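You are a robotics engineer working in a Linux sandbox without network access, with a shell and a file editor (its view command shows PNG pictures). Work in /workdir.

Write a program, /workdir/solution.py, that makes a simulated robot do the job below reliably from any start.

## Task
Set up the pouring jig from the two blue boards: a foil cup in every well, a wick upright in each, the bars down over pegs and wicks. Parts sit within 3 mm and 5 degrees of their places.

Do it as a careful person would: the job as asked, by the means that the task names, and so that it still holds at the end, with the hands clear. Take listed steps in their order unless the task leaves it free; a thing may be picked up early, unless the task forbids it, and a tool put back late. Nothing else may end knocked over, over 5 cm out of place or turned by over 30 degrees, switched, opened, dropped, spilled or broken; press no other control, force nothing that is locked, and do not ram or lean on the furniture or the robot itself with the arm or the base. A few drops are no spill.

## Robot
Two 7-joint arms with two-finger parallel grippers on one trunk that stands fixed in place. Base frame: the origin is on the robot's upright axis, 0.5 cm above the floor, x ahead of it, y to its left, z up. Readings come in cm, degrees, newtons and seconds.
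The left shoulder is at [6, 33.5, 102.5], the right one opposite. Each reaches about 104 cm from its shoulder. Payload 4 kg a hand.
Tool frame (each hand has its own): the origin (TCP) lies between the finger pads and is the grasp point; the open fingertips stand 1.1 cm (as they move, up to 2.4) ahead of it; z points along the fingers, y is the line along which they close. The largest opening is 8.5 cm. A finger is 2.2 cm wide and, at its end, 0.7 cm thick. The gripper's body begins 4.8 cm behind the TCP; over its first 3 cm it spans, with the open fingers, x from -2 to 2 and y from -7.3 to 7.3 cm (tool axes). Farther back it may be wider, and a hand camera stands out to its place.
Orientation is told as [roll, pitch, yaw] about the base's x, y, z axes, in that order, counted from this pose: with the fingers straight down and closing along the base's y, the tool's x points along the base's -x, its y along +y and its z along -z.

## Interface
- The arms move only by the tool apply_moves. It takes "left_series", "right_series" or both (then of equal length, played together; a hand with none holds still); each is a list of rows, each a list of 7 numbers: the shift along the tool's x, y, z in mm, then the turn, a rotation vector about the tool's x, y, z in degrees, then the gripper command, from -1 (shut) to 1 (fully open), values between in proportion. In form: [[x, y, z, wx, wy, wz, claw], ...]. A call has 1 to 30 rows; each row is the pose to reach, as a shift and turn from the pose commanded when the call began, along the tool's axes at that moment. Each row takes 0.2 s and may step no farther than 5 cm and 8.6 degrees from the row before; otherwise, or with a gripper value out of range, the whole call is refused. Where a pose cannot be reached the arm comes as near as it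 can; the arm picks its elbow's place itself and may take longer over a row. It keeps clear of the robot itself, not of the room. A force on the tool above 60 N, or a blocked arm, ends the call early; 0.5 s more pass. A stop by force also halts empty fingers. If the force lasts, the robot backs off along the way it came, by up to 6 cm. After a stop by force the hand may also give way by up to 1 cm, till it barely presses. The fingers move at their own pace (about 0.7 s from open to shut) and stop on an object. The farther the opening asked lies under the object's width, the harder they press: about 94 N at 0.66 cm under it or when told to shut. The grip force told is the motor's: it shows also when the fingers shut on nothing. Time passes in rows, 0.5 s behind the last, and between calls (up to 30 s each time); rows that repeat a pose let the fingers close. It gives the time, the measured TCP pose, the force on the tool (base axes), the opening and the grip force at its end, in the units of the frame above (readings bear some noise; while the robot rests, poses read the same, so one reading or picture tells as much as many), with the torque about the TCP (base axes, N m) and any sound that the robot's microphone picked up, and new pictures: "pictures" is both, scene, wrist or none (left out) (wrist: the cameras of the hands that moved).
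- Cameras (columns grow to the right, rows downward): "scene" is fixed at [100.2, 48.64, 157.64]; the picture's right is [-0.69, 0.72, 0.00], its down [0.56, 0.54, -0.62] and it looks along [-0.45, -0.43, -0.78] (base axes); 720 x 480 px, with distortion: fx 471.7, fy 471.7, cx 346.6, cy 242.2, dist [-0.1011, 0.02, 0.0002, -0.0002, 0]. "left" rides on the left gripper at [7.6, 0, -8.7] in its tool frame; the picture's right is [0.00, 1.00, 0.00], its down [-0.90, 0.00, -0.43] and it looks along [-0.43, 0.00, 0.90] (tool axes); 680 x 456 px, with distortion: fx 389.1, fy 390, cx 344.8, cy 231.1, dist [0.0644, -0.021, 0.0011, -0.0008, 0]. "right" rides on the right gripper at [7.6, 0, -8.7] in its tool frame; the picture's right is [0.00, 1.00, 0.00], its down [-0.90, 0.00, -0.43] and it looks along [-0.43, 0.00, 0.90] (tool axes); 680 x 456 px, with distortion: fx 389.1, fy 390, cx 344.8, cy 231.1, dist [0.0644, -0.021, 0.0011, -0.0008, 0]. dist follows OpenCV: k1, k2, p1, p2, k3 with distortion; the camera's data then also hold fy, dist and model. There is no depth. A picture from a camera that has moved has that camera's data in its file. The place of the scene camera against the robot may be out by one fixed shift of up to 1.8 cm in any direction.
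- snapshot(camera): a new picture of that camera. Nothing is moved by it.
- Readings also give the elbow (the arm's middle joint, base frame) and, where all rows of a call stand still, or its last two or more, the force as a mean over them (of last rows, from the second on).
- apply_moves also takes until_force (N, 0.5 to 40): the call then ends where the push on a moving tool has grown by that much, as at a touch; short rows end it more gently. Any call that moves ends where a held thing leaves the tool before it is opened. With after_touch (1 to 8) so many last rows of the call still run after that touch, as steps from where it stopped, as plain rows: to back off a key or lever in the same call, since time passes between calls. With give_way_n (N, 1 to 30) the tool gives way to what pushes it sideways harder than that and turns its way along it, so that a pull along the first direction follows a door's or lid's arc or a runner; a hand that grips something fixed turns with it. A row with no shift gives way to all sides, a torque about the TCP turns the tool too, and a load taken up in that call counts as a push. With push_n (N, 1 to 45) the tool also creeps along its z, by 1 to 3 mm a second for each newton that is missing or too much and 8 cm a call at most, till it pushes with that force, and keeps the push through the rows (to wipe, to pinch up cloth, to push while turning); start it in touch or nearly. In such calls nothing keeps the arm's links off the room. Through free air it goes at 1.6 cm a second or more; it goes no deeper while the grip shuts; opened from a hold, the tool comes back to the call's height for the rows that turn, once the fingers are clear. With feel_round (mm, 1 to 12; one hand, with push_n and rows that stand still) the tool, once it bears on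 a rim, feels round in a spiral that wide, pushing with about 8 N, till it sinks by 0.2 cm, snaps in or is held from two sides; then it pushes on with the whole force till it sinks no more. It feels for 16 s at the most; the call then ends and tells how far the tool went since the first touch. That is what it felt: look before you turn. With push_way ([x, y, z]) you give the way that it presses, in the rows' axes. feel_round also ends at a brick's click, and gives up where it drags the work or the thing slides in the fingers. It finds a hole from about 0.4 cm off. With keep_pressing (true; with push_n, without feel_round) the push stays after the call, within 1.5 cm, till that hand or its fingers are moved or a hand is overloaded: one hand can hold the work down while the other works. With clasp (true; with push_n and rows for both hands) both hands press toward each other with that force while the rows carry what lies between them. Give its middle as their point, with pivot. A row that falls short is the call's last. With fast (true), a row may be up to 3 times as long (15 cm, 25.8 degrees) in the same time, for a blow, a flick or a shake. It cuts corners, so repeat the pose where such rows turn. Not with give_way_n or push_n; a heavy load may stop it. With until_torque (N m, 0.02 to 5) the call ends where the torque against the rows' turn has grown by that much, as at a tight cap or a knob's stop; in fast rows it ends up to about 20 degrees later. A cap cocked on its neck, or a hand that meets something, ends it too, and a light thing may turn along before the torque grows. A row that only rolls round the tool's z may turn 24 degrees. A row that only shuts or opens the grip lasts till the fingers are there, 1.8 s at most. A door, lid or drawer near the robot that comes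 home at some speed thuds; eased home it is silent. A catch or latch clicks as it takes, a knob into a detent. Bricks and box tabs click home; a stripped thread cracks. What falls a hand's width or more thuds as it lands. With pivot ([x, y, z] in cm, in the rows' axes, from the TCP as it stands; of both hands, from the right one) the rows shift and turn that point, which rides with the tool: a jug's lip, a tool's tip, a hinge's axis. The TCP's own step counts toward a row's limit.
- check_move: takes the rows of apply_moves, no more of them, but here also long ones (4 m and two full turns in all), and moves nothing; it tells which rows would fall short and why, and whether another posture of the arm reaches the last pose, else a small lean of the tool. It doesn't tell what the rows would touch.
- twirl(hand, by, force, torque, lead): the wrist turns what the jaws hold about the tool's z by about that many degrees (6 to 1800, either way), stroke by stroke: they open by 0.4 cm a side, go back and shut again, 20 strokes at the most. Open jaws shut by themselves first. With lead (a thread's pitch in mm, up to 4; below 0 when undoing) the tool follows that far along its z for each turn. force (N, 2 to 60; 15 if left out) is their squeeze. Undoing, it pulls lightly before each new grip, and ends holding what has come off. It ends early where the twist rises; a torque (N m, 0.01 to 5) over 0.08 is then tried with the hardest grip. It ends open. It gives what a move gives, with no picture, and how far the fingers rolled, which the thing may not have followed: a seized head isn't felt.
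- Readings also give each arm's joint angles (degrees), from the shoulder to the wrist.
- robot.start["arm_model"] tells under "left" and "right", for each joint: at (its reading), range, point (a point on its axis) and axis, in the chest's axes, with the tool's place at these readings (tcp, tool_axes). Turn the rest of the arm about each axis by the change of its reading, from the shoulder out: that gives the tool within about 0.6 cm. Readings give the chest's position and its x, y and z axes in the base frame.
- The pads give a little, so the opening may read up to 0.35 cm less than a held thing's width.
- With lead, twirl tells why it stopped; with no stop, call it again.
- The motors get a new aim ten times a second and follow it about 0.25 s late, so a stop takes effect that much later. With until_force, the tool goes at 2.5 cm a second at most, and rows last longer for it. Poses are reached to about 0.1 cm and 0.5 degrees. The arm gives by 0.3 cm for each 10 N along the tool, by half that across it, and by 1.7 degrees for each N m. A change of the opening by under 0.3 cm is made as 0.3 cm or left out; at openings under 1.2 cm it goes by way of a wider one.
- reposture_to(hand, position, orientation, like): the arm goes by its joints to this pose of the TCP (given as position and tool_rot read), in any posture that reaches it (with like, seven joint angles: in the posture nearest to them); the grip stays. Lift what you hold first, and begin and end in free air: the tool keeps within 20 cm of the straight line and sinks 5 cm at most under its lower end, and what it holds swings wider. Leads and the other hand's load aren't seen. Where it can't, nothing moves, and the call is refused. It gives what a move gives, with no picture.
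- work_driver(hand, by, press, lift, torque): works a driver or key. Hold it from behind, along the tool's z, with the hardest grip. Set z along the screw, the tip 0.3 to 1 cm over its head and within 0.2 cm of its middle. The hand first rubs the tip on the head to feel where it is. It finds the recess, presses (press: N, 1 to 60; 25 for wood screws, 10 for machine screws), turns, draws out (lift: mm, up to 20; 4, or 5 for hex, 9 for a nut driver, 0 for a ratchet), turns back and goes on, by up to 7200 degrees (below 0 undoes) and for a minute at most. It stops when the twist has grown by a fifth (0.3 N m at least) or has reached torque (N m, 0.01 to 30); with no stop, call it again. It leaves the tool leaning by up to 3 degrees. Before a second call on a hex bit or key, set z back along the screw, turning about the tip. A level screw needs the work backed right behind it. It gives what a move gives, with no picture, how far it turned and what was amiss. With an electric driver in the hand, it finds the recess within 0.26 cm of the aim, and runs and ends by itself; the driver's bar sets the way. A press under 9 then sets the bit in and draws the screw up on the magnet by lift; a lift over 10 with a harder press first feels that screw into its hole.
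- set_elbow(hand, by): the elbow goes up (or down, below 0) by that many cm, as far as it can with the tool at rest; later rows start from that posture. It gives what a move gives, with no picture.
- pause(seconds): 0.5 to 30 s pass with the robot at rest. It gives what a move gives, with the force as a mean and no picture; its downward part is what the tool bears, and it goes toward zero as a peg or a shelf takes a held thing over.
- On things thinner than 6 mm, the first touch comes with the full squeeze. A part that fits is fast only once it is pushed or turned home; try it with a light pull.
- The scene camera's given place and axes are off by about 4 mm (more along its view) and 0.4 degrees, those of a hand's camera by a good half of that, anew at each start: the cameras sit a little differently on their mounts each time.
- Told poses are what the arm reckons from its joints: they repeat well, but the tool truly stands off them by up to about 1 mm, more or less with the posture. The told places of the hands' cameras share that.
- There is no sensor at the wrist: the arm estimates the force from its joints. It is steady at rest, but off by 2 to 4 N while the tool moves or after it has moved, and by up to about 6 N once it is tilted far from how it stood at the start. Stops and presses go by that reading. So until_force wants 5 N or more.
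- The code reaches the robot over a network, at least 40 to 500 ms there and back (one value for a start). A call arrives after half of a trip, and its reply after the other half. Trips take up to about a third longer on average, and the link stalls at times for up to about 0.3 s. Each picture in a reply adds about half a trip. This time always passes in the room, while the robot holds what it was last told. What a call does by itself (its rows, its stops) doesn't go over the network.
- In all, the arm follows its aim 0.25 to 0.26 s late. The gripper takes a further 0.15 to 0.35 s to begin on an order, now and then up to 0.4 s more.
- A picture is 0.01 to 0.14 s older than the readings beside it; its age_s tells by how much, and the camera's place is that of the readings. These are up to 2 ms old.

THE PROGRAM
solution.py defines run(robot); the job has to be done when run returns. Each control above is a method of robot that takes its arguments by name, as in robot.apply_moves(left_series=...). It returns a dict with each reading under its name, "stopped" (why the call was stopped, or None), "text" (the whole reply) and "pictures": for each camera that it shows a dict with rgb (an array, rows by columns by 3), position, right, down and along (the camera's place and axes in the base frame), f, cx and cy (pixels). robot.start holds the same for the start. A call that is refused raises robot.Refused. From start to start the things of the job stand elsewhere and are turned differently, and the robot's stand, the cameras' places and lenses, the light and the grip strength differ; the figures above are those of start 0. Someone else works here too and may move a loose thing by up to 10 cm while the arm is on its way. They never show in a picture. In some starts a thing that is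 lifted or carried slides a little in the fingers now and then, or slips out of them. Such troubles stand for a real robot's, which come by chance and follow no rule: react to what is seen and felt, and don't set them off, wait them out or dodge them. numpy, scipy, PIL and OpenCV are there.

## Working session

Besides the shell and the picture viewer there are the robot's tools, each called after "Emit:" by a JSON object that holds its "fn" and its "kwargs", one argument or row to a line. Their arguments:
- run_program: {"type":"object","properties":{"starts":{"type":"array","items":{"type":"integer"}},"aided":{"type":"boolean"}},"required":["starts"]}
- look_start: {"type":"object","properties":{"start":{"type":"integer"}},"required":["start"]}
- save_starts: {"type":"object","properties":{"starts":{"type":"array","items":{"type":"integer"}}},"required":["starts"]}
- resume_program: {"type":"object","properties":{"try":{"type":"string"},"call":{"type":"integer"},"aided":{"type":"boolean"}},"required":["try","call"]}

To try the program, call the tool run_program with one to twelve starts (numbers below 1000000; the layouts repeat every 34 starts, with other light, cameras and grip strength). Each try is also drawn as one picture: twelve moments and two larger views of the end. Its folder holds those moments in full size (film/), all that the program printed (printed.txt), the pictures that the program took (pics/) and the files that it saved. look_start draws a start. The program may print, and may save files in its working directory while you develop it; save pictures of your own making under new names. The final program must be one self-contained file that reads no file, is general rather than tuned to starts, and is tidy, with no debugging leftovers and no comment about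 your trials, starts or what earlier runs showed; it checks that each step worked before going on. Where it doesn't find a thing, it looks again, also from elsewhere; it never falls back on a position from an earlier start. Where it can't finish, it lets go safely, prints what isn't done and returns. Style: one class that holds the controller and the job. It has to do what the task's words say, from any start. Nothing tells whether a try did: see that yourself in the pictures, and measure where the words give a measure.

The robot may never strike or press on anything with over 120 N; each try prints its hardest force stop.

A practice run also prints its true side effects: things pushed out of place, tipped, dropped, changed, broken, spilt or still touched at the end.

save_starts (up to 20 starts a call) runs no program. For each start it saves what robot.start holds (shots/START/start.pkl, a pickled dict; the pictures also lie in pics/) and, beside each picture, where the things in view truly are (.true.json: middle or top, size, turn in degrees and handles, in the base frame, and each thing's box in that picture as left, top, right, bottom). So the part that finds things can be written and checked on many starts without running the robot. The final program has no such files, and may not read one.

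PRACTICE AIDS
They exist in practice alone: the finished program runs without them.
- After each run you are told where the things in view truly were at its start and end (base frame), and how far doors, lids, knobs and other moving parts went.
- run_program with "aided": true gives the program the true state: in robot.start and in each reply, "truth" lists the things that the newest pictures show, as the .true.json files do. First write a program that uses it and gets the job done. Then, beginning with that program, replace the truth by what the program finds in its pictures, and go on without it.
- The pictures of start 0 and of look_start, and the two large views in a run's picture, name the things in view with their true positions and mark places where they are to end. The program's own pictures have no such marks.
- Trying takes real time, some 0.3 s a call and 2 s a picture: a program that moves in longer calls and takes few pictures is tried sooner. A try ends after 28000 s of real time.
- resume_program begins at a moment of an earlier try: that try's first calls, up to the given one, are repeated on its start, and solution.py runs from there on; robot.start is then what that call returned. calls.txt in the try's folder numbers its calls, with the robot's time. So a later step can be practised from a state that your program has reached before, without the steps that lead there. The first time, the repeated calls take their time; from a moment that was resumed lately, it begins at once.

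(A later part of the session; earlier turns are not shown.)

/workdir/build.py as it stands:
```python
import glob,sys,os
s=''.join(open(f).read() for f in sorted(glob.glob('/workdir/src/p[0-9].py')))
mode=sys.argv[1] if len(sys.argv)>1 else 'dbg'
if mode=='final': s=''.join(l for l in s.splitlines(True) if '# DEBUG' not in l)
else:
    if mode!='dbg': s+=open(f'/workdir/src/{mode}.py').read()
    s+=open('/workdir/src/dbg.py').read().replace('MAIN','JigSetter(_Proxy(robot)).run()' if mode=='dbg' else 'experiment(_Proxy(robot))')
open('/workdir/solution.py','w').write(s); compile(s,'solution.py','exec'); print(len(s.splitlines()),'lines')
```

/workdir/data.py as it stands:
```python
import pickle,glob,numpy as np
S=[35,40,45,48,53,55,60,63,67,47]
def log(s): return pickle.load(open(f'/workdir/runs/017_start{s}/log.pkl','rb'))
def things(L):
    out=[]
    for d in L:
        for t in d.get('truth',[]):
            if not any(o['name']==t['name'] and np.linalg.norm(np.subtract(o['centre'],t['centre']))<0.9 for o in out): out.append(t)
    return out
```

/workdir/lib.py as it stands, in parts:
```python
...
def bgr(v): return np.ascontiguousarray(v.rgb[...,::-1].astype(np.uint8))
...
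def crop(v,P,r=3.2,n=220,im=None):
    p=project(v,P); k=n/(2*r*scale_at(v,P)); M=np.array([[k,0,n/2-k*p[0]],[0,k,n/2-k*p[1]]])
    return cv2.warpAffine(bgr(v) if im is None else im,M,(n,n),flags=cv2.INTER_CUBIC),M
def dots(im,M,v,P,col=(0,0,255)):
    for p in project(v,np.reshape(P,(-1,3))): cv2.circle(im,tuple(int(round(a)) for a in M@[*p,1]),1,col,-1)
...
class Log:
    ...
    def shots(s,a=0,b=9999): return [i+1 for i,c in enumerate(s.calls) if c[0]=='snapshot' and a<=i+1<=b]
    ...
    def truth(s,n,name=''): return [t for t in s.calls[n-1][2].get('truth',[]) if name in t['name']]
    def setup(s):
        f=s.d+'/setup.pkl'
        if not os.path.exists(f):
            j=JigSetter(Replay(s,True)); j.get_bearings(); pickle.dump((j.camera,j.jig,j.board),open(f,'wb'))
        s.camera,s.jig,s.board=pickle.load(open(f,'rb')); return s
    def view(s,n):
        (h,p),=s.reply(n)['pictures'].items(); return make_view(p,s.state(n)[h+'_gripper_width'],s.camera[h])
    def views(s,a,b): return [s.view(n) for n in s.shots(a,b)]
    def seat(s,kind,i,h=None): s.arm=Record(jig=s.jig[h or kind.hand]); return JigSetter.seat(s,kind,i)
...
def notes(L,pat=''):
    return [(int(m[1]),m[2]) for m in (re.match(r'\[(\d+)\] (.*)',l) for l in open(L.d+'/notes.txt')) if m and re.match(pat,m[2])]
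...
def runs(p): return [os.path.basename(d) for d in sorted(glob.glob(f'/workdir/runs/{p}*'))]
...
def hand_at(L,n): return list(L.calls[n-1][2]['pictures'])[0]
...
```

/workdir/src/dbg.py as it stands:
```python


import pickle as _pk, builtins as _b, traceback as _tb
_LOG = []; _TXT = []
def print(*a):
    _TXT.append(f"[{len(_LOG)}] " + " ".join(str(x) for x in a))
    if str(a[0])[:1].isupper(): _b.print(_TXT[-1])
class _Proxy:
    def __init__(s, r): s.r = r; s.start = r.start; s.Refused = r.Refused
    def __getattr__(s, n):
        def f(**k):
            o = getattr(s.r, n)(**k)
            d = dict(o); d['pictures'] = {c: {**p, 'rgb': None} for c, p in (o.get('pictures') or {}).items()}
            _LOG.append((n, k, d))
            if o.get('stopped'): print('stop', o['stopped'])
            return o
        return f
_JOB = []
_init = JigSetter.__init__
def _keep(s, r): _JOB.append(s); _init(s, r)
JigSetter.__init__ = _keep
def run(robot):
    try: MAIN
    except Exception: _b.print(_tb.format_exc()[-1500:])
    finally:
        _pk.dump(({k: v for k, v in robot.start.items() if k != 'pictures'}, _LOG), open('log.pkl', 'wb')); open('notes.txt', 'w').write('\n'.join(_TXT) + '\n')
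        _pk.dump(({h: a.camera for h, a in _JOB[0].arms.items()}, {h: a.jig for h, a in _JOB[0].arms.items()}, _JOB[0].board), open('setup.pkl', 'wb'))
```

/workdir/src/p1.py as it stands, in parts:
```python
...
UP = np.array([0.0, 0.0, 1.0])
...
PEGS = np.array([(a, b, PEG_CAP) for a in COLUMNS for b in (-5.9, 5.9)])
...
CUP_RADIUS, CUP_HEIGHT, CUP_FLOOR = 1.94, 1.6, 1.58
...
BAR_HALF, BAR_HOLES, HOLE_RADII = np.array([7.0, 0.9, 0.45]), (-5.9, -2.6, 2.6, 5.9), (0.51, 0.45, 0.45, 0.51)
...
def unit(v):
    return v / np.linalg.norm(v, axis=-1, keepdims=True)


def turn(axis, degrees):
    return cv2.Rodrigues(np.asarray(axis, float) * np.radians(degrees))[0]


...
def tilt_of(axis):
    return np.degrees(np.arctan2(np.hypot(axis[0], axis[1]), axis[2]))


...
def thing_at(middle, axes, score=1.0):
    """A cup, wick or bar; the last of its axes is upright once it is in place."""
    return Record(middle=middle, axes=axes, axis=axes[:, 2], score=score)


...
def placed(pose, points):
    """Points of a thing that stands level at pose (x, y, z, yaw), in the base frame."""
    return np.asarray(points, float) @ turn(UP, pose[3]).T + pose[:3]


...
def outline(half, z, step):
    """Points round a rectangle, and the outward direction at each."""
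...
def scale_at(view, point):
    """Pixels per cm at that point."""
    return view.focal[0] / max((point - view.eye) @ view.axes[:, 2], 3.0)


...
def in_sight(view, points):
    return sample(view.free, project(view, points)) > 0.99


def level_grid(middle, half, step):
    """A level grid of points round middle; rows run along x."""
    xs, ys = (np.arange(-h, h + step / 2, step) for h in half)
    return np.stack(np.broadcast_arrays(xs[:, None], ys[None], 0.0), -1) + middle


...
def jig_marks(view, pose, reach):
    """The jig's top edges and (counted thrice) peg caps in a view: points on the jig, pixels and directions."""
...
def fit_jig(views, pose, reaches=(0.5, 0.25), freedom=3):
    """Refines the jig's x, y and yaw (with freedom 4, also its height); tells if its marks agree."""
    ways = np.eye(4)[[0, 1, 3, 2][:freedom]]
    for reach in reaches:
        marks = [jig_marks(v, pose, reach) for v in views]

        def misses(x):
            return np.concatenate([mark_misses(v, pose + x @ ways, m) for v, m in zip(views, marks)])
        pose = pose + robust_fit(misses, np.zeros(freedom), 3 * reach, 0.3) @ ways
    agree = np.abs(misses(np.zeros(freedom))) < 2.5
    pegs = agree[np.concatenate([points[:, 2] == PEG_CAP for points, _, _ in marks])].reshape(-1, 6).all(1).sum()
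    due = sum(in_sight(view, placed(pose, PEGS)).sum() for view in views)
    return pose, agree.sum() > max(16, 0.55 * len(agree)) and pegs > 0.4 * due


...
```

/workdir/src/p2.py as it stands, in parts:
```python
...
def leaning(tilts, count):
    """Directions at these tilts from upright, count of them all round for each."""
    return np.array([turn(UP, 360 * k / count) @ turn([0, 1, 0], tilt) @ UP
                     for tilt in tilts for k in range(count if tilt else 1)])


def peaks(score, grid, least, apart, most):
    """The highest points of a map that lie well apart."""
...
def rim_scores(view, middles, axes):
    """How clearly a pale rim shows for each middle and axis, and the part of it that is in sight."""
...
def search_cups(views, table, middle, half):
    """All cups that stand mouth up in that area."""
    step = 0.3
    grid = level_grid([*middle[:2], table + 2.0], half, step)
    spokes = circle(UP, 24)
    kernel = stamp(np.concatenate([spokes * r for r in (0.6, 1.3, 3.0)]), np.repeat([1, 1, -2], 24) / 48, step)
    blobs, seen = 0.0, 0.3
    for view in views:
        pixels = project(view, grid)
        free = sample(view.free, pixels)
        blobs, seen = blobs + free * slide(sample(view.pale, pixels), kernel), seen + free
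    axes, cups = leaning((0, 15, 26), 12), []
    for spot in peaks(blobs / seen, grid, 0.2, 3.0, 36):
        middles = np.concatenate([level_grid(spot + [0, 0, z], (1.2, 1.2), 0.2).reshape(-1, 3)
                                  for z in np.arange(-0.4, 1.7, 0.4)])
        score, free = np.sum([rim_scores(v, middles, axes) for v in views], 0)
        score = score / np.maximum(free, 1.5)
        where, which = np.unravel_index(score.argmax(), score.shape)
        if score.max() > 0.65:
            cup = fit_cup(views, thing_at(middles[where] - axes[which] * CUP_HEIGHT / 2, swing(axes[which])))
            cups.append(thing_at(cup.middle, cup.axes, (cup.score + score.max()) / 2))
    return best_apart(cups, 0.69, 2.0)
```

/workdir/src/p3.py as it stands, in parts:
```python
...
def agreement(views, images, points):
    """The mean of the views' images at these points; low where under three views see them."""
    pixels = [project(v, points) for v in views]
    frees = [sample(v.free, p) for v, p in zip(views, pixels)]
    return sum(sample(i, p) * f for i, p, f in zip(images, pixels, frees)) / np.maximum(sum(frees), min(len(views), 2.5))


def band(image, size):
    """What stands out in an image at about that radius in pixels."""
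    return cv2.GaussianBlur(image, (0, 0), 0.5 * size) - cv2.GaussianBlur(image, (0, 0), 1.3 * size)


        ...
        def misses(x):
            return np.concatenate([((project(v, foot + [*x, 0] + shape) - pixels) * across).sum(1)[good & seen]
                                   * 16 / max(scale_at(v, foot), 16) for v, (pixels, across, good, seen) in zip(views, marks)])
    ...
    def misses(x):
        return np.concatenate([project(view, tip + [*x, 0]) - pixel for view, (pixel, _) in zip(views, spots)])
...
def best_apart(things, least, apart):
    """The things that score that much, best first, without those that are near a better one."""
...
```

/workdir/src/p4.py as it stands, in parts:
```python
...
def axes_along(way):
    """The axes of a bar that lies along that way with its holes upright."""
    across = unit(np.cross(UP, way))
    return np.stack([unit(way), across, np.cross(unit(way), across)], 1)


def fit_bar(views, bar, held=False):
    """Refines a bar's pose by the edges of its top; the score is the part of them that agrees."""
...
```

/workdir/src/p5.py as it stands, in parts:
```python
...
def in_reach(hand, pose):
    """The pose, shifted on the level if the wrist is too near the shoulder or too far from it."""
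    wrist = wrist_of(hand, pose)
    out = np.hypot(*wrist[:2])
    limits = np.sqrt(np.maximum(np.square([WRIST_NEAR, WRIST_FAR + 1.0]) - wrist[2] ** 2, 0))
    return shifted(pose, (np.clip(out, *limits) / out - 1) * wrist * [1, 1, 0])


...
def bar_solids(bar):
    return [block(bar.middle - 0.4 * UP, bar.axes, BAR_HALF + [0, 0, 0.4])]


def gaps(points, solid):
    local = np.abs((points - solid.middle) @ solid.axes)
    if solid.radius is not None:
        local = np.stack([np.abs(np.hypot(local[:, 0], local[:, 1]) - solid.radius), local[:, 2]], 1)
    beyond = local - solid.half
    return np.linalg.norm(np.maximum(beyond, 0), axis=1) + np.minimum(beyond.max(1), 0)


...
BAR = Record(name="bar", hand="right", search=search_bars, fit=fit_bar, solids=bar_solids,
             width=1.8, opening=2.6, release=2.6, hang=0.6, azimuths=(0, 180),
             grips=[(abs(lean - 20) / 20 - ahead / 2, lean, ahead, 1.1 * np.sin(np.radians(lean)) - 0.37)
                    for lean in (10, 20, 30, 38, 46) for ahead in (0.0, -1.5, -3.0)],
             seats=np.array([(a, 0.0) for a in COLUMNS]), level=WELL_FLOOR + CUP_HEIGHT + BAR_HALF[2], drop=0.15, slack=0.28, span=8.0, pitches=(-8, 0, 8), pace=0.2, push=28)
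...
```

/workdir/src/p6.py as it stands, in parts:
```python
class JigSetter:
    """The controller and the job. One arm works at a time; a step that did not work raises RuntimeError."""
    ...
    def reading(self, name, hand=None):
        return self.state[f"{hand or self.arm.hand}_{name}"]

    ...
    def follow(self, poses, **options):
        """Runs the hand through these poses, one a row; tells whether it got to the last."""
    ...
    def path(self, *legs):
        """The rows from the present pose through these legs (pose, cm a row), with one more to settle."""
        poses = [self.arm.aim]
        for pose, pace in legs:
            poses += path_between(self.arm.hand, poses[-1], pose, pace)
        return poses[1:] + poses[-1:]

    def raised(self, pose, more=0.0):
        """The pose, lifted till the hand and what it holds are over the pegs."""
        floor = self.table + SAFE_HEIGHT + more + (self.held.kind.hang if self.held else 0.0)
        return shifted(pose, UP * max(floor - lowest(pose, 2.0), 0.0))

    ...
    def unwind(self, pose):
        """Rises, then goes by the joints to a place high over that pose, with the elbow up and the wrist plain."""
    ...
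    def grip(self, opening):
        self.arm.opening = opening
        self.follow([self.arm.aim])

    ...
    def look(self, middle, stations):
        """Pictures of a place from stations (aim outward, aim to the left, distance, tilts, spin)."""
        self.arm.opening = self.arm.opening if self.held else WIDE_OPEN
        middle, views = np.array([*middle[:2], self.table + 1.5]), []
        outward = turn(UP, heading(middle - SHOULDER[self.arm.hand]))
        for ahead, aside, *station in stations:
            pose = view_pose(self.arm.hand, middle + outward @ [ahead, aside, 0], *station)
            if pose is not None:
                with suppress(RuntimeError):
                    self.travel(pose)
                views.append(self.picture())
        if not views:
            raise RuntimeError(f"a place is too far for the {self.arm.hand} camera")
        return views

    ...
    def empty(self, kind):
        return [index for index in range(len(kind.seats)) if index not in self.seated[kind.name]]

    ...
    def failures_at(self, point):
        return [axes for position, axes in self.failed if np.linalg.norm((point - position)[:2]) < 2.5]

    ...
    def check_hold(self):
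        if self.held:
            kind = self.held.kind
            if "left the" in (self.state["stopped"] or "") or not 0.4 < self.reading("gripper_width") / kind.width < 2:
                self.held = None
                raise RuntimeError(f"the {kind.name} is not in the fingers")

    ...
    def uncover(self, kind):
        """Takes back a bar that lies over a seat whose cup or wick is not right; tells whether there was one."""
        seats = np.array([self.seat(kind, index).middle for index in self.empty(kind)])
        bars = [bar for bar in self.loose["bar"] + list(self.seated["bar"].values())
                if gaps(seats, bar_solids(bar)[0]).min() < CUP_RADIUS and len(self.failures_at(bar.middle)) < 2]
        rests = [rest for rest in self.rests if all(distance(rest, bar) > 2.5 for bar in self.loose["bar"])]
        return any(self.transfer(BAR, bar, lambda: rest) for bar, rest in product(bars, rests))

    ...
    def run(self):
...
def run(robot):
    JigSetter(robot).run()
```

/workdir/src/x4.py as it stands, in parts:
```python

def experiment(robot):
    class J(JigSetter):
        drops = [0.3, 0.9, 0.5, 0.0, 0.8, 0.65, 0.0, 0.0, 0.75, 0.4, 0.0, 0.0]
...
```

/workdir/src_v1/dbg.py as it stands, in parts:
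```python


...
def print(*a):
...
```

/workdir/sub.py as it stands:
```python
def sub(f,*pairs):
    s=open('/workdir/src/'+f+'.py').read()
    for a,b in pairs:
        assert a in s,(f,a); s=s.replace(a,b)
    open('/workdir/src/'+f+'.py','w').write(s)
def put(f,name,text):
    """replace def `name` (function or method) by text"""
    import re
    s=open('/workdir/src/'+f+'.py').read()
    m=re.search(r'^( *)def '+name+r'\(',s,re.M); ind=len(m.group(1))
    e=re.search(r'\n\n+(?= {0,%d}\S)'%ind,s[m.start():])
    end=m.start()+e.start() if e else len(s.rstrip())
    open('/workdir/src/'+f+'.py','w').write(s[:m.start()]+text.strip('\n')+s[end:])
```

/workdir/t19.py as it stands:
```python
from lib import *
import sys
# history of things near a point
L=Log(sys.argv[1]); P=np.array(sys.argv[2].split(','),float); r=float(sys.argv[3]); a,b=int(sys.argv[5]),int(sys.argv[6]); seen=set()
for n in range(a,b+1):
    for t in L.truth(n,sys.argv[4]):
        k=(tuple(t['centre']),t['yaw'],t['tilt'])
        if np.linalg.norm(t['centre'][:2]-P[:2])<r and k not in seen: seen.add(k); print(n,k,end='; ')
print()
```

Emit:
{"fn": "run_program", "kwargs": {
  "starts": [193,194],
  "aided": true
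}}

```text
start 193: the program ran to its end; ended at 557 s after 395 calls; force stops 0; side effects: none; picture: runs/029_start193/film.png
truly, at the start (base frame, cm): pouring jig middle [66.3, -5.7, 79.4], turned -93.0 degrees; pleated foil cup middle [62.3, 29.7, 78.2], turned 115.0 degrees; pleated foil cup middle [58.5, 21.8, 78.2], turned -80.0 degrees; pleated foil cup middle [56.7, 13.7, 78.2], turned -101.0 degrees; pleated foil cup middle [73.0, 29.6, 78.0], turned -81.0 degrees; pleated foil cup middle [65.0, 20.3, 78.2], turned -11.0 degrees; pleated foil cup middle [63.4, 13.7, 78.2], turned 12.0 degrees; pleated foil cup middle [72.2, 22.1, 78.2], turned 35.0 degrees; pleated foil cup middle [71.7, 12.2, 78.2], turned -162.0 degrees; long straight wick middle [61.4, -21.3, 78.4], turned -21.0 degrees; long straight wick middle [70.6, -21.1, 78.4], turned -9.0 degrees; long straight wick middle [65.2, -25.1, 79.2], turned 17.0 degrees; long straight wick middle [68.0, -31.7, 79.2], turned -60.0 degrees; long straight wick middle [54.0, -35.1, 78.4], turned 158.0 degrees; long straight wick middle [54.3, -20.8, 78.4], turned -99.0 degrees; long straight wick middle [73.3, -30.5, 78.4], turned 166.0 degrees
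truly, at the end (base frame, cm): pouring jig middle [66.3, -5.7, 79.4], turned -93.0 degrees; pleated foil cup middle [63.9, -2.8, 78.8], turned 141.0 degrees; pleated foil cup middle [68.5, -14.6, 78.8], turned -137.0 degrees; pleated foil cup middle [63.4, -14.4, 78.8], turned -104.0 degrees; pleated foil cup middle [73.0, 29.6, 78.0], turned -81.0 degrees; pleated foil cup middle [63.9, -2.7, 80.5], turned -53.0 degrees; pleated foil cup middle [68.8, -8.7, 78.8], turned -17.0 degrees; pleated foil cup middle [63.6, -8.5, 78.8], turned 29.0 degrees; pleated foil cup middle [71.7, 12.1, 78.2], turned -162.0 degrees; long straight wick middle [61.4, -21.3, 78.4], turned -21.0 degrees; long straight wick middle [70.6, -21.1, 78.4], turned -9.0 degrees; long straight wick middle [65.2, -25.1, 79.2], turned 17.0 degrees; long straight wick middle [68.0, -31.7, 79.2], turned -60.0 degrees; long straight wick middle [54.0, -35.1, 78.4], turned 158.0 degrees; long straight wick middle [54.3, -20.8, 78.4], turned -99.0 degrees; long straight wick middle [73.3, -30.5, 78.4], turned 166.0 degrees
[154] Dropped [62.2 12.5 86.7]
[154] Looking again: test.
[209] Dropped [64.7 -5.8 86.7]
[209] Looking again: test.
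[340] Dropped [66.9  5.9 86.7]
[340] Looking again: test.
[392] Dropped [62.7 -1.3 95. ]
              ~~~~~~~~~~~~^^
  File "solution.py", line 1510, in run
    self.work()
    ~~~~~~~~~^^
  File "solution.py", line 1502, in work
    helping = not self.fill(kind) and not helping
                  ~~~~~~~~~^^^^^^
  File "solution.py", line 1536, in fill
    return JigSetter.fill(self, kind)
           ~~~~~~~~~~~~~~^^^^^^^^^^^^
  File "solution.py", line 1482, in fill
    return all([self.serve(kind, index) for index in sorted(self.empty(kind), key=order)])
                ~~~~~~~~~~^^^^^^^^^^^^^
  File "solution.py", line 1459, in serve
    if not any((not lies(kind, part) or self.stand_up(part))
           ~~~^^^^^^^^^^^^^^^^^^^^^^^^^^^^^^^^^^^^^^^^^^^^^^
               and self.transfer(kind, part, lambda: self.seat(kind, index)) for part in parts):
               ^^^^^^^^^^^^^^^^^^^^^^^^^^^^^^^^^^^^^^^^^^^^^^^^^^^^^^^^^^^^^^^^^^^^^^^^^^^^^^^^
  File "solution.py", line 1460, in <genexpr>
    and self.transfer(kind, part, lambda: self.seat(kind, index)) for part in parts):
        ~~~~~~~~~~~~~^^^^^^^^^^^^^^^^^^^^^^^^^^^^^^^^^^^^^^^^^^^^
  File "solution.py", line 1410, in transfer
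    self.put(self.plan_seating(kind, riding(between_pads(part, over), over, self.pose()), goal()))
    ~~~~~~~~^^^^^^^^^^^^^^^^^^^^^^^^^^^^^^^^^^^^^^^^^^^^^^^^^^^^^^^^^^^^^^^^^^^^^^^^^^^^^^^^^^^^^^
  File "solution.py", line 1367, in put
    kind, near = self.held.kind, shifted(pose, 0.7 * UP)
                 ^^^^^^^^^^^^^^
AttributeError: 'NoneType' object has no attribute 'kind'

start 194: the program ran to its end; ended at 849 s after 687 calls; force stops 0; side effects: none; picture: runs/029_start194/film.png
truly, at the start (base frame, cm): pouring jig middle [71.0, 12.5, 77.8], turned -91.0 degrees; pleated foil cup middle [60.5, 48.3, 76.7], turned 152.0 degrees; pleated foil cup middle [60.9, 40.0, 76.7], turned -61.0 degrees; pleated foil cup middle [62.9, 32.4, 76.7], turned -41.0 degrees; pleated foil cup middle [68.9, 46.3, 76.7], turned -18.0 degrees; pleated foil cup middle [69.2, 39.5, 76.7], turned 5.0 degrees; pleated foil cup middle [69.5, 32.7, 76.7], turned 28.0 degrees; pleated foil cup middle [77.5, 49.8, 76.7], turned 67.0 degrees; pleated foil cup middle [77.3, 30.6, 76.7], turned -77.0 degrees; long straight wick middle [73.6, -13.5, 77.6], turned 72.0 degrees; long straight wick middle [68.2, -7.7, 77.6], turned 76.0 degrees; long straight wick middle [59.4, -15.5, 76.8], turned -28.0 degrees; long straight wick middle [59.3, -6.0, 76.8], turned 35.0 degrees; long straight wick middle [70.4, -33.1, 75.5], turned 156.0 degrees; long straight wick middle [74.1, -7.1, 77.6], turned 56.0 degrees; long straight wick middle [76.1, -31.1, 76.8], turned 97.0 degrees
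truly, at the end (base frame, cm): pouring jig middle [71.0, 12.5, 77.8], turned -91.0 degrees; pleated foil cup middle [68.3, 9.7, 77.3], turned 173.0 degrees; pleated foil cup middle [68.4, 15.5, 77.3], turned -92.0 degrees; pleated foil cup middle [68.7, 21.2, 77.3], turned -34.0 degrees; pleated foil cup middle [73.7, 15.3, 77.3], turned -40.0 degrees; pleated foil cup middle [73.7, 21.2, 77.3], turned -26.0 degrees; pleated foil cup middle [68.1, 3.8, 77.3], turned 93.0 degrees; pleated foil cup middle [73.5, 3.7, 77.3], turned 35.0 degrees; pleated foil cup middle [73.6, 9.5, 77.3], turned -97.0 degrees; long straight wick middle [73.6, -13.5, 77.6], turned 72.0 degrees; long straight wick middle [68.2, -7.7, 77.6], turned 76.0 degrees; long straight wick middle [59.4, -15.5, 76.8], turned -28.0 degrees; long straight wick middle [59.3, -6.0, 76.8], turned 35.0 degrees; long straight wick middle [70.4, -33.1, 75.5], turned 156.0 degrees; long straight wick middle [74.1, -7.1, 77.6], turned 56.0 degrees; long straight wick middle [76.1, -31.1, 76.8], turned 97.0 degrees
[106] Looking again: the cup is not in the fingers as it was taken.
[176] Dropped [67.  22.6 85.1]
[176] Looking again: test.
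[223] Dropped [70.5 15.2 85.2]
[223] Looking again: test.
[331] Dropped [71.3 25.7 85.2]
[331] Looking again: test.
[381] Dropped [72.4 23.8 85.2]
[381] Looking again: test.
[507] Dropped [64.1 27.3 85. ]
[507] Looking again: test.
[557] Dropped [67.5 10.  85. ]
[557] Looking again: test.
[597] Dropped [63.  31.8 85. ]
[597] Looking again: test.
```

```bash
cd /workdir && python3 - <<'E'
from sub import *
put('p6','travel','''    def head_for(self, pose):
        """Goes to a pose, or right over it, without ever coming below the safe height; tells if it got there."""
        hand, pose = self.arm.hand, self.raised(pose)
        for attempt in range(3):
            if attempt == 1:
                self.unwind(pose)
            way = [in_reach(hand, self.raised(p)) for p in self.path((pose, 3.0 if self.held else 4.0))[:-2]]
            there = self.follow(self.path(*[(p, 4.8) for p in way + [pose]]))
            self.check_hold()
            wound_up = np.abs(self.reading("joint angles")[:5:2]).max() > 110
            if there and (attempt or self.held or not wound_up):
                return True
        return False

    def travel(self, pose):
        if not self.head_for(pose):
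            raise RuntimeError(f"the {self.arm.hand} hand did not get where it was sent")
''')
sub('p6',('''                with suppress(RuntimeError):
                    self.travel(pose)
                views''','''                self.head_for(pose)
                views'''))
E
python3 - <<'E'
import sys; sys.path.insert(0,'/workdir')
from lib import *
for r in runs('029'):
    L=Log(r); seen=set()
    for n in range(1,len(L.calls)):
        for t in L.truth(n,'foil cup'):
            k=(tuple(t['centre']),t['tilt'])
            if t['tilt']>4 and k not in seen: seen.add(k); print(n,k,end=' ')
    print()
L=Log('029_start193').setup(); n=L.shots(380,392); print(n); v=L.view([m for m,t in notes(L,'held')][-1]); p,f=fit_jig([v],L.jig['left']); print(p-L.jig['left'],f,in_sight(v,placed(p,PEGS)).sum(),len(jig_marks(v,p,.25)[0]))
cv2.imwrite('/workdir/v.png',bgr(v))
E
python3 build.py
```

```text
1 ((73.0, 29.6, 78.0), 20) 392 ((63.9, -2.7, 80.5), 49) 

[390]
[ 0.14 -0.01  0.    0.02] False 3 42
1552 lines
```

View /workdir/v.png

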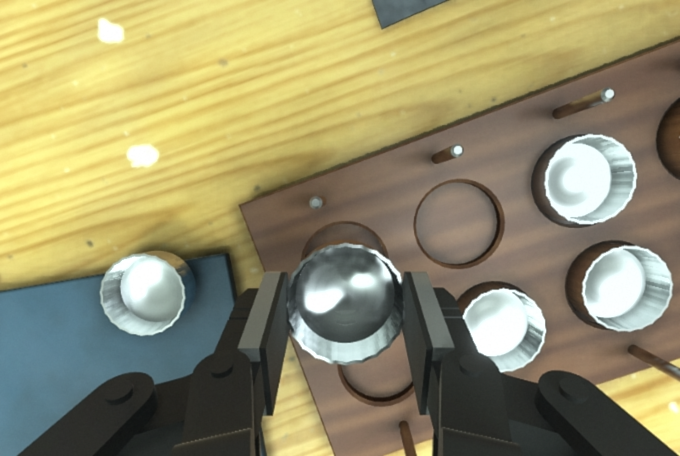

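```bash
cd /workdir && python3 - <<'E'
from sub import *
sub('p1',('agree = np.abs(misses(np.zeros(freedom))) < 2.5','agree = np.abs(misses(np.zeros(freedom))) < 3.3'))
E
sed -i 's/drops = \[.*/drops = []/' src/x4.py; python3 build.py x4
```

```text
1567 lines
```

Emit:
{"fn": "resume_program", "kwargs": {
  "try": "029_start193",
  "call": 395,
  "aided": true
}}

```text
start 193: the program ran to its end; ended at 1678 s after 716 calls; force stops 0; side effects: none; picture: runs/030_start193/film.png
truly, at the start (base frame, cm): pouring jig middle [66.3, -5.7, 79.4], turned -93.0 degrees; pleated foil cup middle [62.3, 29.7, 78.2], turned 115.0 degrees; pleated foil cup middle [58.5, 21.8, 78.2], turned -80.0 degrees; pleated foil cup middle [56.7, 13.7, 78.2], turned -101.0 degrees; pleated foil cup middle [73.0, 29.6, 78.0], turned -81.0 degrees; pleated foil cup middle [65.0, 20.3, 78.2], turned -11.0 degrees; pleated foil cup middle [63.4, 13.7, 78.2], turned 12.0 degrees; pleated foil cup middle [72.2, 22.1, 78.2], turned 35.0 degrees; pleated foil cup middle [71.7, 12.2, 78.2], turned -162.0 degrees; long straight wick middle [61.4, -21.3, 78.4], turned -21.0 degrees; long straight wick middle [70.6, -21.1, 78.4], turned -9.0 degrees; long straight wick middle [65.2, -25.1, 79.2], turned 17.0 degrees; long straight wick middle [68.0, -31.7, 79.2], turned -60.0 degrees; long straight wick middle [54.0, -35.1, 78.4], turned 158.0 degrees; long straight wick middle [54.3, -20.8, 78.4], turned -99.0 degrees; long straight wick middle [73.3, -30.5, 78.4], turned 166.0 degrees
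truly, at the end (base frame, cm): pouring jig middle [66.3, -5.7, 79.4], turned -93.0 degrees; pleated foil cup middle [63.8, -2.8, 78.8], turned -43.0 degrees; pleated foil cup middle [68.5, -14.6, 78.8], turned -137.0 degrees; pleated foil cup middle [63.4, -14.4, 78.8], turned -104.0 degrees; pleated foil cup middle [69.2, 2.8, 78.8], turned -133.0 degrees; pleated foil cup middle [63.8, -3.0, 80.5], turned 115.0 degrees; pleated foil cup middle [68.8, -8.7, 78.8], turned -17.0 degrees; pleated foil cup middle [63.6, -8.5, 78.8], turned 29.0 degrees; pleated foil cup middle [69.0, -3.0, 78.8], turned 175.0 degrees; long straight wick middle [61.4, -21.3, 78.4], turned -21.0 degrees; long straight wick middle [70.6, -21.1, 78.4], turned -9.0 degrees; long straight wick middle [65.2, -25.1, 79.2], turned 17.0 degrees; long straight wick middle [68.0, -31.7, 79.2], turned -60.0 degrees; long straight wick middle [54.0, -35.1, 78.4], turned 158.0 degrees; long straight wick middle [54.3, -20.8, 78.4], turned -99.0 degrees; long straight wick middle [73.3, -30.5, 78.4], turned 166.0 degrees
[202] Looking again: a cup has been moved.
[486] Looking again: a cup does not seem to sit right.
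[716] Not done: 2 of the 8 cups are not in place.
[716] Not done: 8 of the 8 wicks are not in place.
[716] Not done: 4 of the 4 bars are not in place.
```

```bash
cd /workdir && grep -v "sits\|unwind\|held" runs/030_start193/notes.txt | cut -c1-170 | head -36; python3 t19.py 030_start193 63.8,-2.8 2 'foil cup' 1 716; python3 - <<'E'
import sys; sys.path.insert(0,'/workdir')
from lib import *
L=Log('030_start193').setup(); m=notes(L,'sits cup 0 5')[0][0]
cv2.imwrite('/workdir/v.png',np.hstack([crop(L.view(n),np.array([63.9,-2.7,80]),4,200)[0] for n in L.shots(m-16,m)[-5:]]))
E
```

```text
[62] survey cup [([71.7, 12.1, 78.3], 1, 1.0), ([73.0, 29.6, 78.0], 20, 0.97)]
[83] survey cup [([71.7, 12.1, 78.2], 1, 0.99), ([73.0, 29.6, 78.0], 20, 0.97)]
[95] approach cup [71.7  12.13 78.2 ] 1.0 [0.04 0.05 0.1 ] 0.98 19
[105] slid [68.94 -3.01 84.3 ] 0.1 0.81
[108] put cup [-0.06 -0.02 -0.03] [1.0, -0.4, 0.6]
[120] approach cup [73.01 29.59 77.96] 1.0 [ 0.02 -0.01  0.12] 1.0 16
[127] slid [69.23  2.84 84.42] 0.3 0.96
[130] put cup [-0.1  -0.01 -0.04] [0.2, -0.7, 1.4]
[172] survey cup []
[194] survey cup [([63.9, -2.8, 79.0], 5, 0.7)]
[202] approach cup [63.77 -2.74 79.09] 0.76 [ 0.15 -0.02  1.28] 0.73 16
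[202] Looking again: a cup has been moved.
[227] survey cup []
[246] survey cup []
[283] survey cup []
[301] survey cup []
[339] survey cup []
[358] survey cup []
[392] survey cup []
[410] survey cup []
[445] survey cup []
[463] survey cup [([63.9, -2.8, 79.0], 4, 0.69)]
[471] approach cup [63.81 -2.79 79.08] 0.76 [-0.01 -0.16  0.07] 0.62 4
[479] slid [63.86 -2.97 84.4 ] 0.4 0.58
[482] put cup [-0.03 -0.09 -0.03] [-0.4, -0.6, 4.0]
[486] Looking again: a cup does not seem to sit right.
[511] survey cup []
[529] survey cup []
[566] survey cup []
[587] survey cup []
[628] survey cup []
[647] survey cup []
[689] survey cup []
[711] survey cup []
[716] Not done: 2 of the 8 cups are not in place.
[716] Not done: 8 of the 8 wicks are not in place.
1 ((63.9, -2.8, 78.8), 141.0, 0); 1 ((63.9, -2.7, 80.5), -53.0, 49); 474 ((63.8, -2.8, 78.9), 140.0, 2); 474 ((63.7, -2.8, 80.6), -59.0, 47); 476 ((63.8, -2.8, 84.0), 140.0, 3); 476 ((63.8, -2.7, 85.7), -61.0, 47); 477 ((63.8, -2.8, 84.1), -58.0, 6); 477 ((63.9, -3.0, 85.8), 102.0, 44); 478 ((63.8, -2.9, 84.1), -42.0, 7); 478 ((63.9, -3.1, 85.8), 118.0, 44); 480 ((63.7, -2.8, 84.1), -42.0, 7); 480 ((63.8, -3.0, 85.8), 118.0, 44); 481 ((63.7, -2.8, 79.2), -42.0, 7); 481 ((63.8, -3.0, 80.9), 118.0, 44); 482 ((63.8, -2.8, 78.8), -43.0, 0); 482 ((63.8, -2.9, 80.5), 120.0, 45); 483 ((63.8, -3.0, 80.5), 115.0, 28); 
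```

View /workdir/v.png

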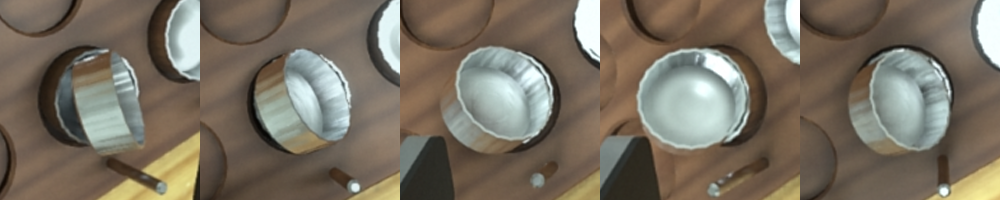

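```bash
cd /workdir && cat > t44.py <<'E'
from lib import *
import sys
from multiprocessing import Pool
def one(r):
    L=Log(r).setup(); n=notes(L,'survey cup')[0][0]; N=L.shots(1,n)[-11:]; V=[L.view(k) for k in N]; h=hand_at(L,N[-1])
    b,j=L.board['left'],L.jig[h]; t0=time.time(); C=search_cups(V,j[2],(b+j)/2,np.abs(b-j)[:2]/2+23); dt=time.time()-t0
    T=np.array(list({tuple(t['centre']) for k in N for t in L.truth(k,'foil cup')})); d=np.array([np.linalg.norm(T-c.middle,axis=1).min() for c in C]); s=np.array([c.score for c in C])
    return '%s %.0fs true %d found %d maxerr %.2f minscore %.2f false %s'%(r,dt,len(T),(d<.6).sum(),d[d<.6].max(),s[d<.6].min(),[(c.middle.round(1).tolist(),round(tilt_of(c.axis)),round(float(c.score),2)) for c,x in zip(C,d) if x>=.6])
if __name__=='__main__':
    print('\n'.join(Pool().map(one,['030_start193','023_start68','023_start70','023_start71','023_start73','023_start76','023_start77']+runs('024'))))
E
python3 - <<'E'
from sub import *
sub('p2',('leaning((0, 15, 26), 12), []','leaning((0, 15, 26, 38, 50), 14), []'),
('''for z in np.arange(-0.4, 1.7, 0.4)])
        score, free = np.sum([rim_scores(v, middles, axes) for v in views], 0)''','''for z in np.arange(-0.4, 2.9, 0.4)])
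        nearest = sorted(views, key=lambda v: np.linalg.norm(v.eye - spot) - 100 * in_sight(v, spot))[:6]
        score, free = np.sum([rim_scores(v, middles, axes) for v in nearest], 0)'''))
E
OMP_NUM_THREADS=1 python3 t44.py
```

```text
030_start193 9s true 8 found 6 maxerr 0.07 minscore 0.93 false []
023_start68 13s true 8 found 8 maxerr 0.18 minscore 0.98 false []
023_start70 13s true 8 found 8 maxerr 0.09 minscore 0.94 false []
023_start71 14s true 8 found 8 maxerr 0.10 minscore 0.98 false []
023_start73 13s true 8 found 8 maxerr 0.09 minscore 1.00 false []
023_start76 12s true 8 found 8 maxerr 0.08 minscore 0.92 false []
023_start77 12s true 8 found 8 maxerr 0.20 minscore 0.97 false []
024_start101 11s true 8 found 8 maxerr 0.08 minscore 0.93 false []
024_start181 11s true 8 found 8 maxerr 0.10 minscore 0.92 false []
024_start182 12s true 8 found 8 maxerr 0.07 minscore 0.91 false []
024_start185 10s true 8 found 8 maxerr 0.13 minscore 0.94 false []
024_start186 8s true 8 found 7 maxerr 0.12 minscore 0.96 false [([59.4, 48.6, 75.7], 5, 0.78)]
024_start187 14s true 8 found 8 maxerr 0.14 minscore 0.98 false []
024_start188 15s true 8 found 8 maxerr 0.14 minscore 0.82 false []
024_start190 9s true 8 found 8 maxerr 0.06 minscore 0.89 false []
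024_start192 14s true 8 found 8 maxerr 0.11 minscore 0.98 false []
024_start82 16s true 8 found 8 maxerr 0.11 minscore 0.88 false [([78.2, -1.3, 77.8], 34, 0.72)]
```

```bash
cd /workdir && python3 - <<'E'
from sub import *
sub('p2',('leaning((0, 15, 26, 38, 50), 14), []','leaning((0, 15, 26), 12), []'),
('''for z in np.arange(-0.4, 2.9, 0.4)])
        nearest = sorted(views, key=lambda v: np.linalg.norm(v.eye - spot) - 100 * in_sight(v, spot))[:6]
        score, free = np.sum([rim_scores(v, middles, axes) for v in nearest], 0)''','''for z in np.arange(-0.4, 1.7, 0.4)])
        score, free = np.sum([rim_scores(v, middles, axes) for v in views], 0)'''))
E
cat > src/x5.py <<'E'

def experiment(robot):
    class J(JigSetter):
        drops = [0.7, 0.0, 0.85, 0.0, 0.6]
        def travel(self, pose):
            if self.held and self.held.kind is BAR and self.drops and pose[0][1] - self.arm.aim[0][1] > 12:
                part = self.drops.pop()
                if part:
                    way = self.path((self.raised(pose), 3.0)); self.follow(way[:max(int(part * len(way)), 1)])
                    self.held = None; self.grip(4.0); print("Dropped", np.round(self.pose()[0], 1)); raise RuntimeError("test")
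            JigSetter.travel(self, pose)
    J(robot).run()
E
python3 build.py x5; grep -n "survey bar" runs/024_start190/notes.txt runs/024_start185/notes.txt | cut -c1-60
```

```text
1564 lines
runs/024_start190/notes.txt:167:[513] survey bar [([62.9, -2
runs/024_start185/notes.txt:197:[628] survey bar [([62.6, -2
```

Emit:
{"fn": "resume_program", "kwargs": {
  "try": "024_start190",
  "call": 513,
  "aided": true
}}

```text
start 190: the program ran to its end; ended at 1092 s after 224 calls; force stops 0; side effects: none; picture: runs/031_start190/film.png
truly, at the start (base frame, cm): pouring jig middle [65.9, 9.6, 79.6], turned -93.0 degrees; pleated foil cup middle [74.3, 45.7, 78.4], turned -179.0 degrees; pleated foil cup middle [58.3, 36.2, 78.4], turned -68.0 degrees; pleated foil cup middle [58.2, 29.4, 78.4], turned -45.0 degrees; pleated foil cup middle [63.7, 43.0, 78.4], turned -88.0 degrees; pleated foil cup middle [57.5, 44.6, 78.4], turned 139.0 degrees; pleated foil cup middle [68.7, 27.5, 78.4], turned -97.0 degrees; pleated foil cup middle [71.6, 39.3, 78.4], turned 47.0 degrees; pleated foil cup middle [75.1, 27.7, 78.2], turned 180.0 degrees; long straight wick middle [62.1, -16.6, 79.4], turned -58.0 degrees; long straight wick middle [69.6, -12.8, 79.4], turned 8.0 degrees; long straight wick middle [71.1, -34.7, 78.6], turned -77.0 degrees; long straight wick middle [61.6, -11.7, 79.4], turned -90.0 degrees; long straight wick middle [73.2, -7.1, 78.6], turned -138.0 degrees; long straight wick middle [52.4, -32.9, 78.6], turned -83.0 degrees; long straight wick middle [52.8, -25.1, 78.6], turned 7.0 degrees
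truly, at the end (base frame, cm): pouring jig middle [65.9, 9.7, 79.6], turned -93.0 degrees; pleated foil cup middle [68.8, 18.3, 79.0], turned 158.0 degrees; pleated foil cup middle [68.1, 0.8, 79.0], turned -152.0 degrees; pleated foil cup middle [68.7, 12.5, 79.0], turned -108.0 degrees; pleated foil cup middle [68.4, 6.8, 79.0], turned -151.0 degrees; pleated foil cup middle [62.9, 1.1, 79.0], turned 155.0 degrees; pleated foil cup middle [63.4, 12.6, 79.0], turned -120.0 degrees; pleated foil cup middle [63.1, 7.1, 79.0], turned 13.0 degrees; pleated foil cup middle [63.7, 18.5, 79.0], turned 157.0 degrees; long straight wick middle [63.6, 18.6, 80.2], turned -83.0 degrees; long straight wick middle [68.6, 12.5, 80.2], turned 33.0 degrees; long straight wick middle [68.2, 0.8, 80.2], turned -39.0 degrees; long straight wick middle [68.9, 18.3, 80.2], turned -47.0 degrees; long straight wick middle [63.4, 12.6, 80.2], turned -113.0 degrees; long straight wick middle [62.8, 1.2, 80.2], turned -70.0 degrees; wooden wick bar middle [66.2, 18.4, 80.3], turned -3.0 degrees
[88] Dropped [62.6  3.5 86.4]
[88] Looking again: test.
[183] Dropped [64.8  7.  86.6]
[183] Looking again: test.
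Traceback (most recent call last):
  File "solution.py", line 1560, in run
    try: experiment(_Proxy(robot))
         ~~~~~~~~~~^^^^^^^^^^^^^^^
  File "solution.py", line 1537, in experiment
    J(robot).run()
    ~~~~~~~~~~~~^^
  File "solution.py", line 1513, in run
    self.work()
    ~~~~~~~~~^^
  File "solution.py", line 1504, in work
    if kind is BAR or not self.uncover(kind):
                          ~~~~~~~~~~~~^^^^^^
  File "solution.py", line 1475, in uncover
    if gaps(seats, bar_solids(bar)[0]).min() < CUP_RADIUS and len(self.failures_at(bar.middle)) < 2]
       ~~~~^^^^^^^^^^^^^^^^^^^^^^^^^^^
  File "solution.py", line 820, in gaps
    local = np.abs((points - solid.middle) @ solid.axes)
                    ~~~~~~~^~~~~~~~~~~~~~
ValueError: operands could not be broadcast together with shapes (0,) (3,)
```

```bash
cd /workdir && awk '!/unwind|held/ && (!/sits/ || ($3!="bar" && $NF<0.5))' runs/031_start190/notes.txt | cut -c1-230 | head -50; python3 - <<'E'
import sys; sys.path.insert(0,'/workdir')
from lib import *
L=Log('031_start190').setup(); M=[m for m,t in notes(L,'sits cup 0 5') if m>88]; print(M)
cv2.imwrite('/workdir/v.png',np.vstack([np.hstack([cv2.resize(bgr(L.view(n)),None,fx=.6,fy=.6) for n in np.array(L.shots(m-16,m)[-5:])[[2,3,4]]]) for m in (M[0],M[-1])]))
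E
```

```text
[74] survey bar [([62.8, -23.5, 78.9], 0, 0.95), ([62.9, -20.1, 78.9], 0, 0.94), ([62.6, -26.9, 78.9], 0, 0.94), ([62.5, -30.3, 78.9], 0, 0.89)]
[82] approach bar [ 62.77 -23.53  78.85] 0.91 [-0.03 -0.01 -0.18] 0.81 20
[88] Dropped [62.6  3.5 86.4]
[88] Looking again: test.
[113] survey bar [([63.0, -20.1, 78.9], 0, 0.95), ([62.6, -26.9, 78.9], 0, 0.93), ([62.4, -30.3, 78.9], 0, 0.91)]
[138] survey bar [([63.0, -20.1, 78.9], 0, 0.92), ([62.6, -26.9, 78.9], 0, 0.92), ([62.5, -30.3, 78.9], 0, 0.89)]
[146] approach bar [ 62.94 -20.12  78.85] 0.92 [-0.01  0.01 -0.03] 0.93 20
[157] slid [66.23 18.43 84.19] 0.2 0.8
[160] put bar [-0.09  0.11  0.13] [0.5, -1.4, 2.4]
[177] approach bar [ 62.6  -26.94  78.87] 0.92 [-0.   -0.01 -0.03] 0.91 20
[183] Dropped [64.8  7.  86.6]
[183] Looking again: test.
[196] sits wick 4 5 [-0.13  0.37  0.  ] 0.0 0.4
[212] sits wick 4 5 [-0.3   0.21  0.  ] 0.0 0.0
[224] survey cup []
[101, 196, 212]
```

View /workdir/v.png

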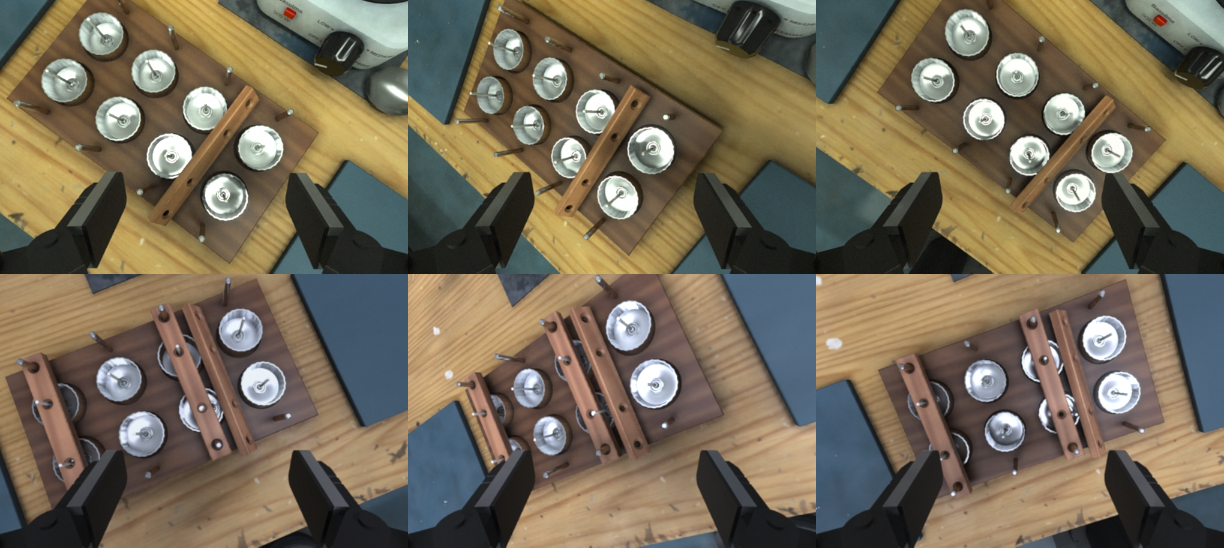

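```bash
cd /workdir && python3 - <<'E'
from sub import *
sub('p6',('''        seats = np.array([self.seat(kind, index).middle for index in self.empty(kind)])
        bars = [bar for bar in self.loose["bar"] + list(self.seated["bar"].values())
                if gaps(seats, bar_solids(bar)[0]).min() < CUP_RADIUS and len(self.failures_at(bar.middle)) < 2]''',
'''        seats = np.reshape([self.seat(kind, index).middle for index in self.empty(kind)], (-1, 3))
        bars = [bar for bar in self.loose["bar"] + list(self.seated["bar"].values())
                if any(gaps(seats, bar_solids(bar)[0]) < CUP_RADIUS) and len(self.failures_at(bar.middle)) < 2]'''))
E
python3 t19.py 031_start190 65,5 6 'wick bar' 80 224; python3 t19.py 031_start190 63.1,7 2 'straight wick' 80 224; grep "^\[196\]\|^\[212\]" runs/031_start190/notes.txt | grep "bar 2\|cup [45]\|wick 5"; cat > t45.py <<'E'
from lib import *
L=Log('031_start190').setup(); V=L.views(92,113); j=L.jig['right']; table=j[2]; middle=j; half=(14,14); views=V
scales = [scale_at(v, np.array([*middle[:2], table + 2.0])) for v in views]
dark = [np.clip(-band(v.log[..., 0], 0.4 * scale) / 0.4, 0, 1.5) for v, scale in zip(views, scales)]
grids = np.array([level_grid([*middle[:2], table + z], half, 0.15) for z in np.arange(0.65, 4.6, 0.4)])
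agree = np.array([agreement(views, dark, grid) for grid in grids])
holes = peaks(agree.max(0), np.take_along_axis(grids, agree.argmax(0)[None, ..., None], 0)[0], 0.25, 1.2, 60)
print([(h.round(1).tolist(),round(float(agreement(views,dark,h)),2)) for h in holes if abs(h[1]-3.8)<1.2])
E
python3 t45.py
```

```text
80 ((63.1, 6.9, 80.2), -37.0, 0); 88 ((63.2, 7.0, 80.2), -39.0, 0); 159 ((63.1, 7.0, 80.2), -39.0, 0); 183 ((62.9, 6.0, 80.4), 52.0, 1); 
[196] sits bar 2 5 [ 0.    0.07 -0.  ] 0.1 0.89
[196] sits wick 5 5 [0.05 0.01 0.  ] 0.0 1.0
[196] sits cup 4 5 [-0.02  0.24 -0.14] 5.2 0.51
[196] sits cup 5 5 [ 0.06  0.12 -0.04] 2.5 0.55
[212] sits bar 2 5 [ 0.01  0.05 -0.04] 0.2 0.92
[212] sits wick 5 5 [0.06 0.   0.  ] 0.0 1.0
[212] sits cup 4 5 [ 0.01  0.18 -0.1 ] 2.2 0.56
[212] sits cup 5 5 [ 0.06  0.09 -0.06] 0.9 0.55
[([67.8, 3.1, 79.4], 0.91), ([69.0, 2.8, 79.8], 0.88), ([63.6, 3.2, 79.8], 0.88), ([79.8, 2.9, 77.4], 0.83), ([62.3, 3.2, 79.8], 0.76), ([59.0, 4.6, 79.8], 0.75), ([79.7, 4.6, 77.8], 0.69), ([66.8, 2.6, 79.8], 0.68), ([66.6, 4.7, 77.4], 0.67), ([70.5, 4.4, 77.4], 0.59), ([67.4, 3.5, 81.0], 0.54), ([70.8, 3.8, 79.8], 0.53), ([62.4, 4.1, 80.6], 0.53)]
```

```bash
cd /workdir && cat >> t45.py <<'E'
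guesses = []
for (one, other), (a, b) in product(permutations(holes, 2), ((0, 3), (0, 2))):
    if abs(np.linalg.norm(other - one) - BAR_HOLES[b] + BAR_HOLES[a]) < 0.25:
        way = unit(other - one)
        row = one + np.outer(np.subtract(BAR_HOLES, BAR_HOLES[a]), way)
        score = np.sqrt(agreement(views, dark, row)).mean() - agreement(views, dark, np.r_[row + way, row - way]).mean()
        guesses.append(thing_at(row.mean(0) - 0.2 * UP, axes_along(way), score))
G=best_apart(guesses,0.3,0.5); B=[]
for i,g in enumerate(G[:40]):
    t=time.time(); F=[fit_bar(views,thing_at(g.middle,g.axes@turn([1,0,0],r))) for r in (-60,-40,-20,0,20,40,60)]; B+=F
    if i<4 or np.linalg.norm(g.middle[:2]-[65,3.8])<1: print(i,g.middle,g.axes[:,0],round(g.score,2),[round(float(f.score),2) for f in F],round(time.time()-t,1))
b=max(B,key=lambda f:f.score); print(b.middle,b.axes.T,b.score); I=[]
for v in V[:5]:
    im,M=crop(v,b.middle,8,400); dots(im,M,v,b.middle+outline(BAR_HALF,BAR_HALF[2],1.2)[0]@b.axes.T); I.append(im)
cv2.imwrite('v.png',np.vstack([np.hstack(I[:3]),np.hstack(I[3:]+[I[0]*0])]))
E
python3 t45.py | tail -n +2
```

```text
0 [64.88  4.18 79.65] [ 1.   -0.06  0.  ] 0.74 [0.37, 0.36, 0.34, 0.41, 0.49, 0.53, 0.75] 0.5
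1 [65.07 11.33 79.25] [ 0.04  1.   -0.07] 0.67 [0.36, 0.32, 0.28, 0.25, 0.23, 0.28, 0.27] 0.5
2 [61.54 11.59 79.45] [-0.05 -0.99  0.1 ] 0.66 [0.32, 0.33, 0.28, 0.25, 0.26, 0.27, 0.24] 0.5
3 [66.39 18.29 78.85] [ 1.   -0.04  0.  ] 0.65 [0.33, 0.37, 0.29, 0.35, 0.34, 0.38, 0.38] 0.5
4 [64.97  4.01 80.21] [-0.99  0.04  0.09] 0.63 [0.47, 0.47, 0.4, 0.4, 0.35, 0.36, 0.46] 0.6
12 [64.77  4.48 78.45] [ 0.98 -0.01 -0.2 ] 0.53 [0.33, 0.35, 0.35, 0.35, 0.34, 0.38, 0.38] 0.5
[64.93  4.37 79.77] [[ 1.   -0.07  0.01]
 [ 0.03  0.53  0.85]
 [-0.06 -0.85  0.53]] 0.7474489795918368
```

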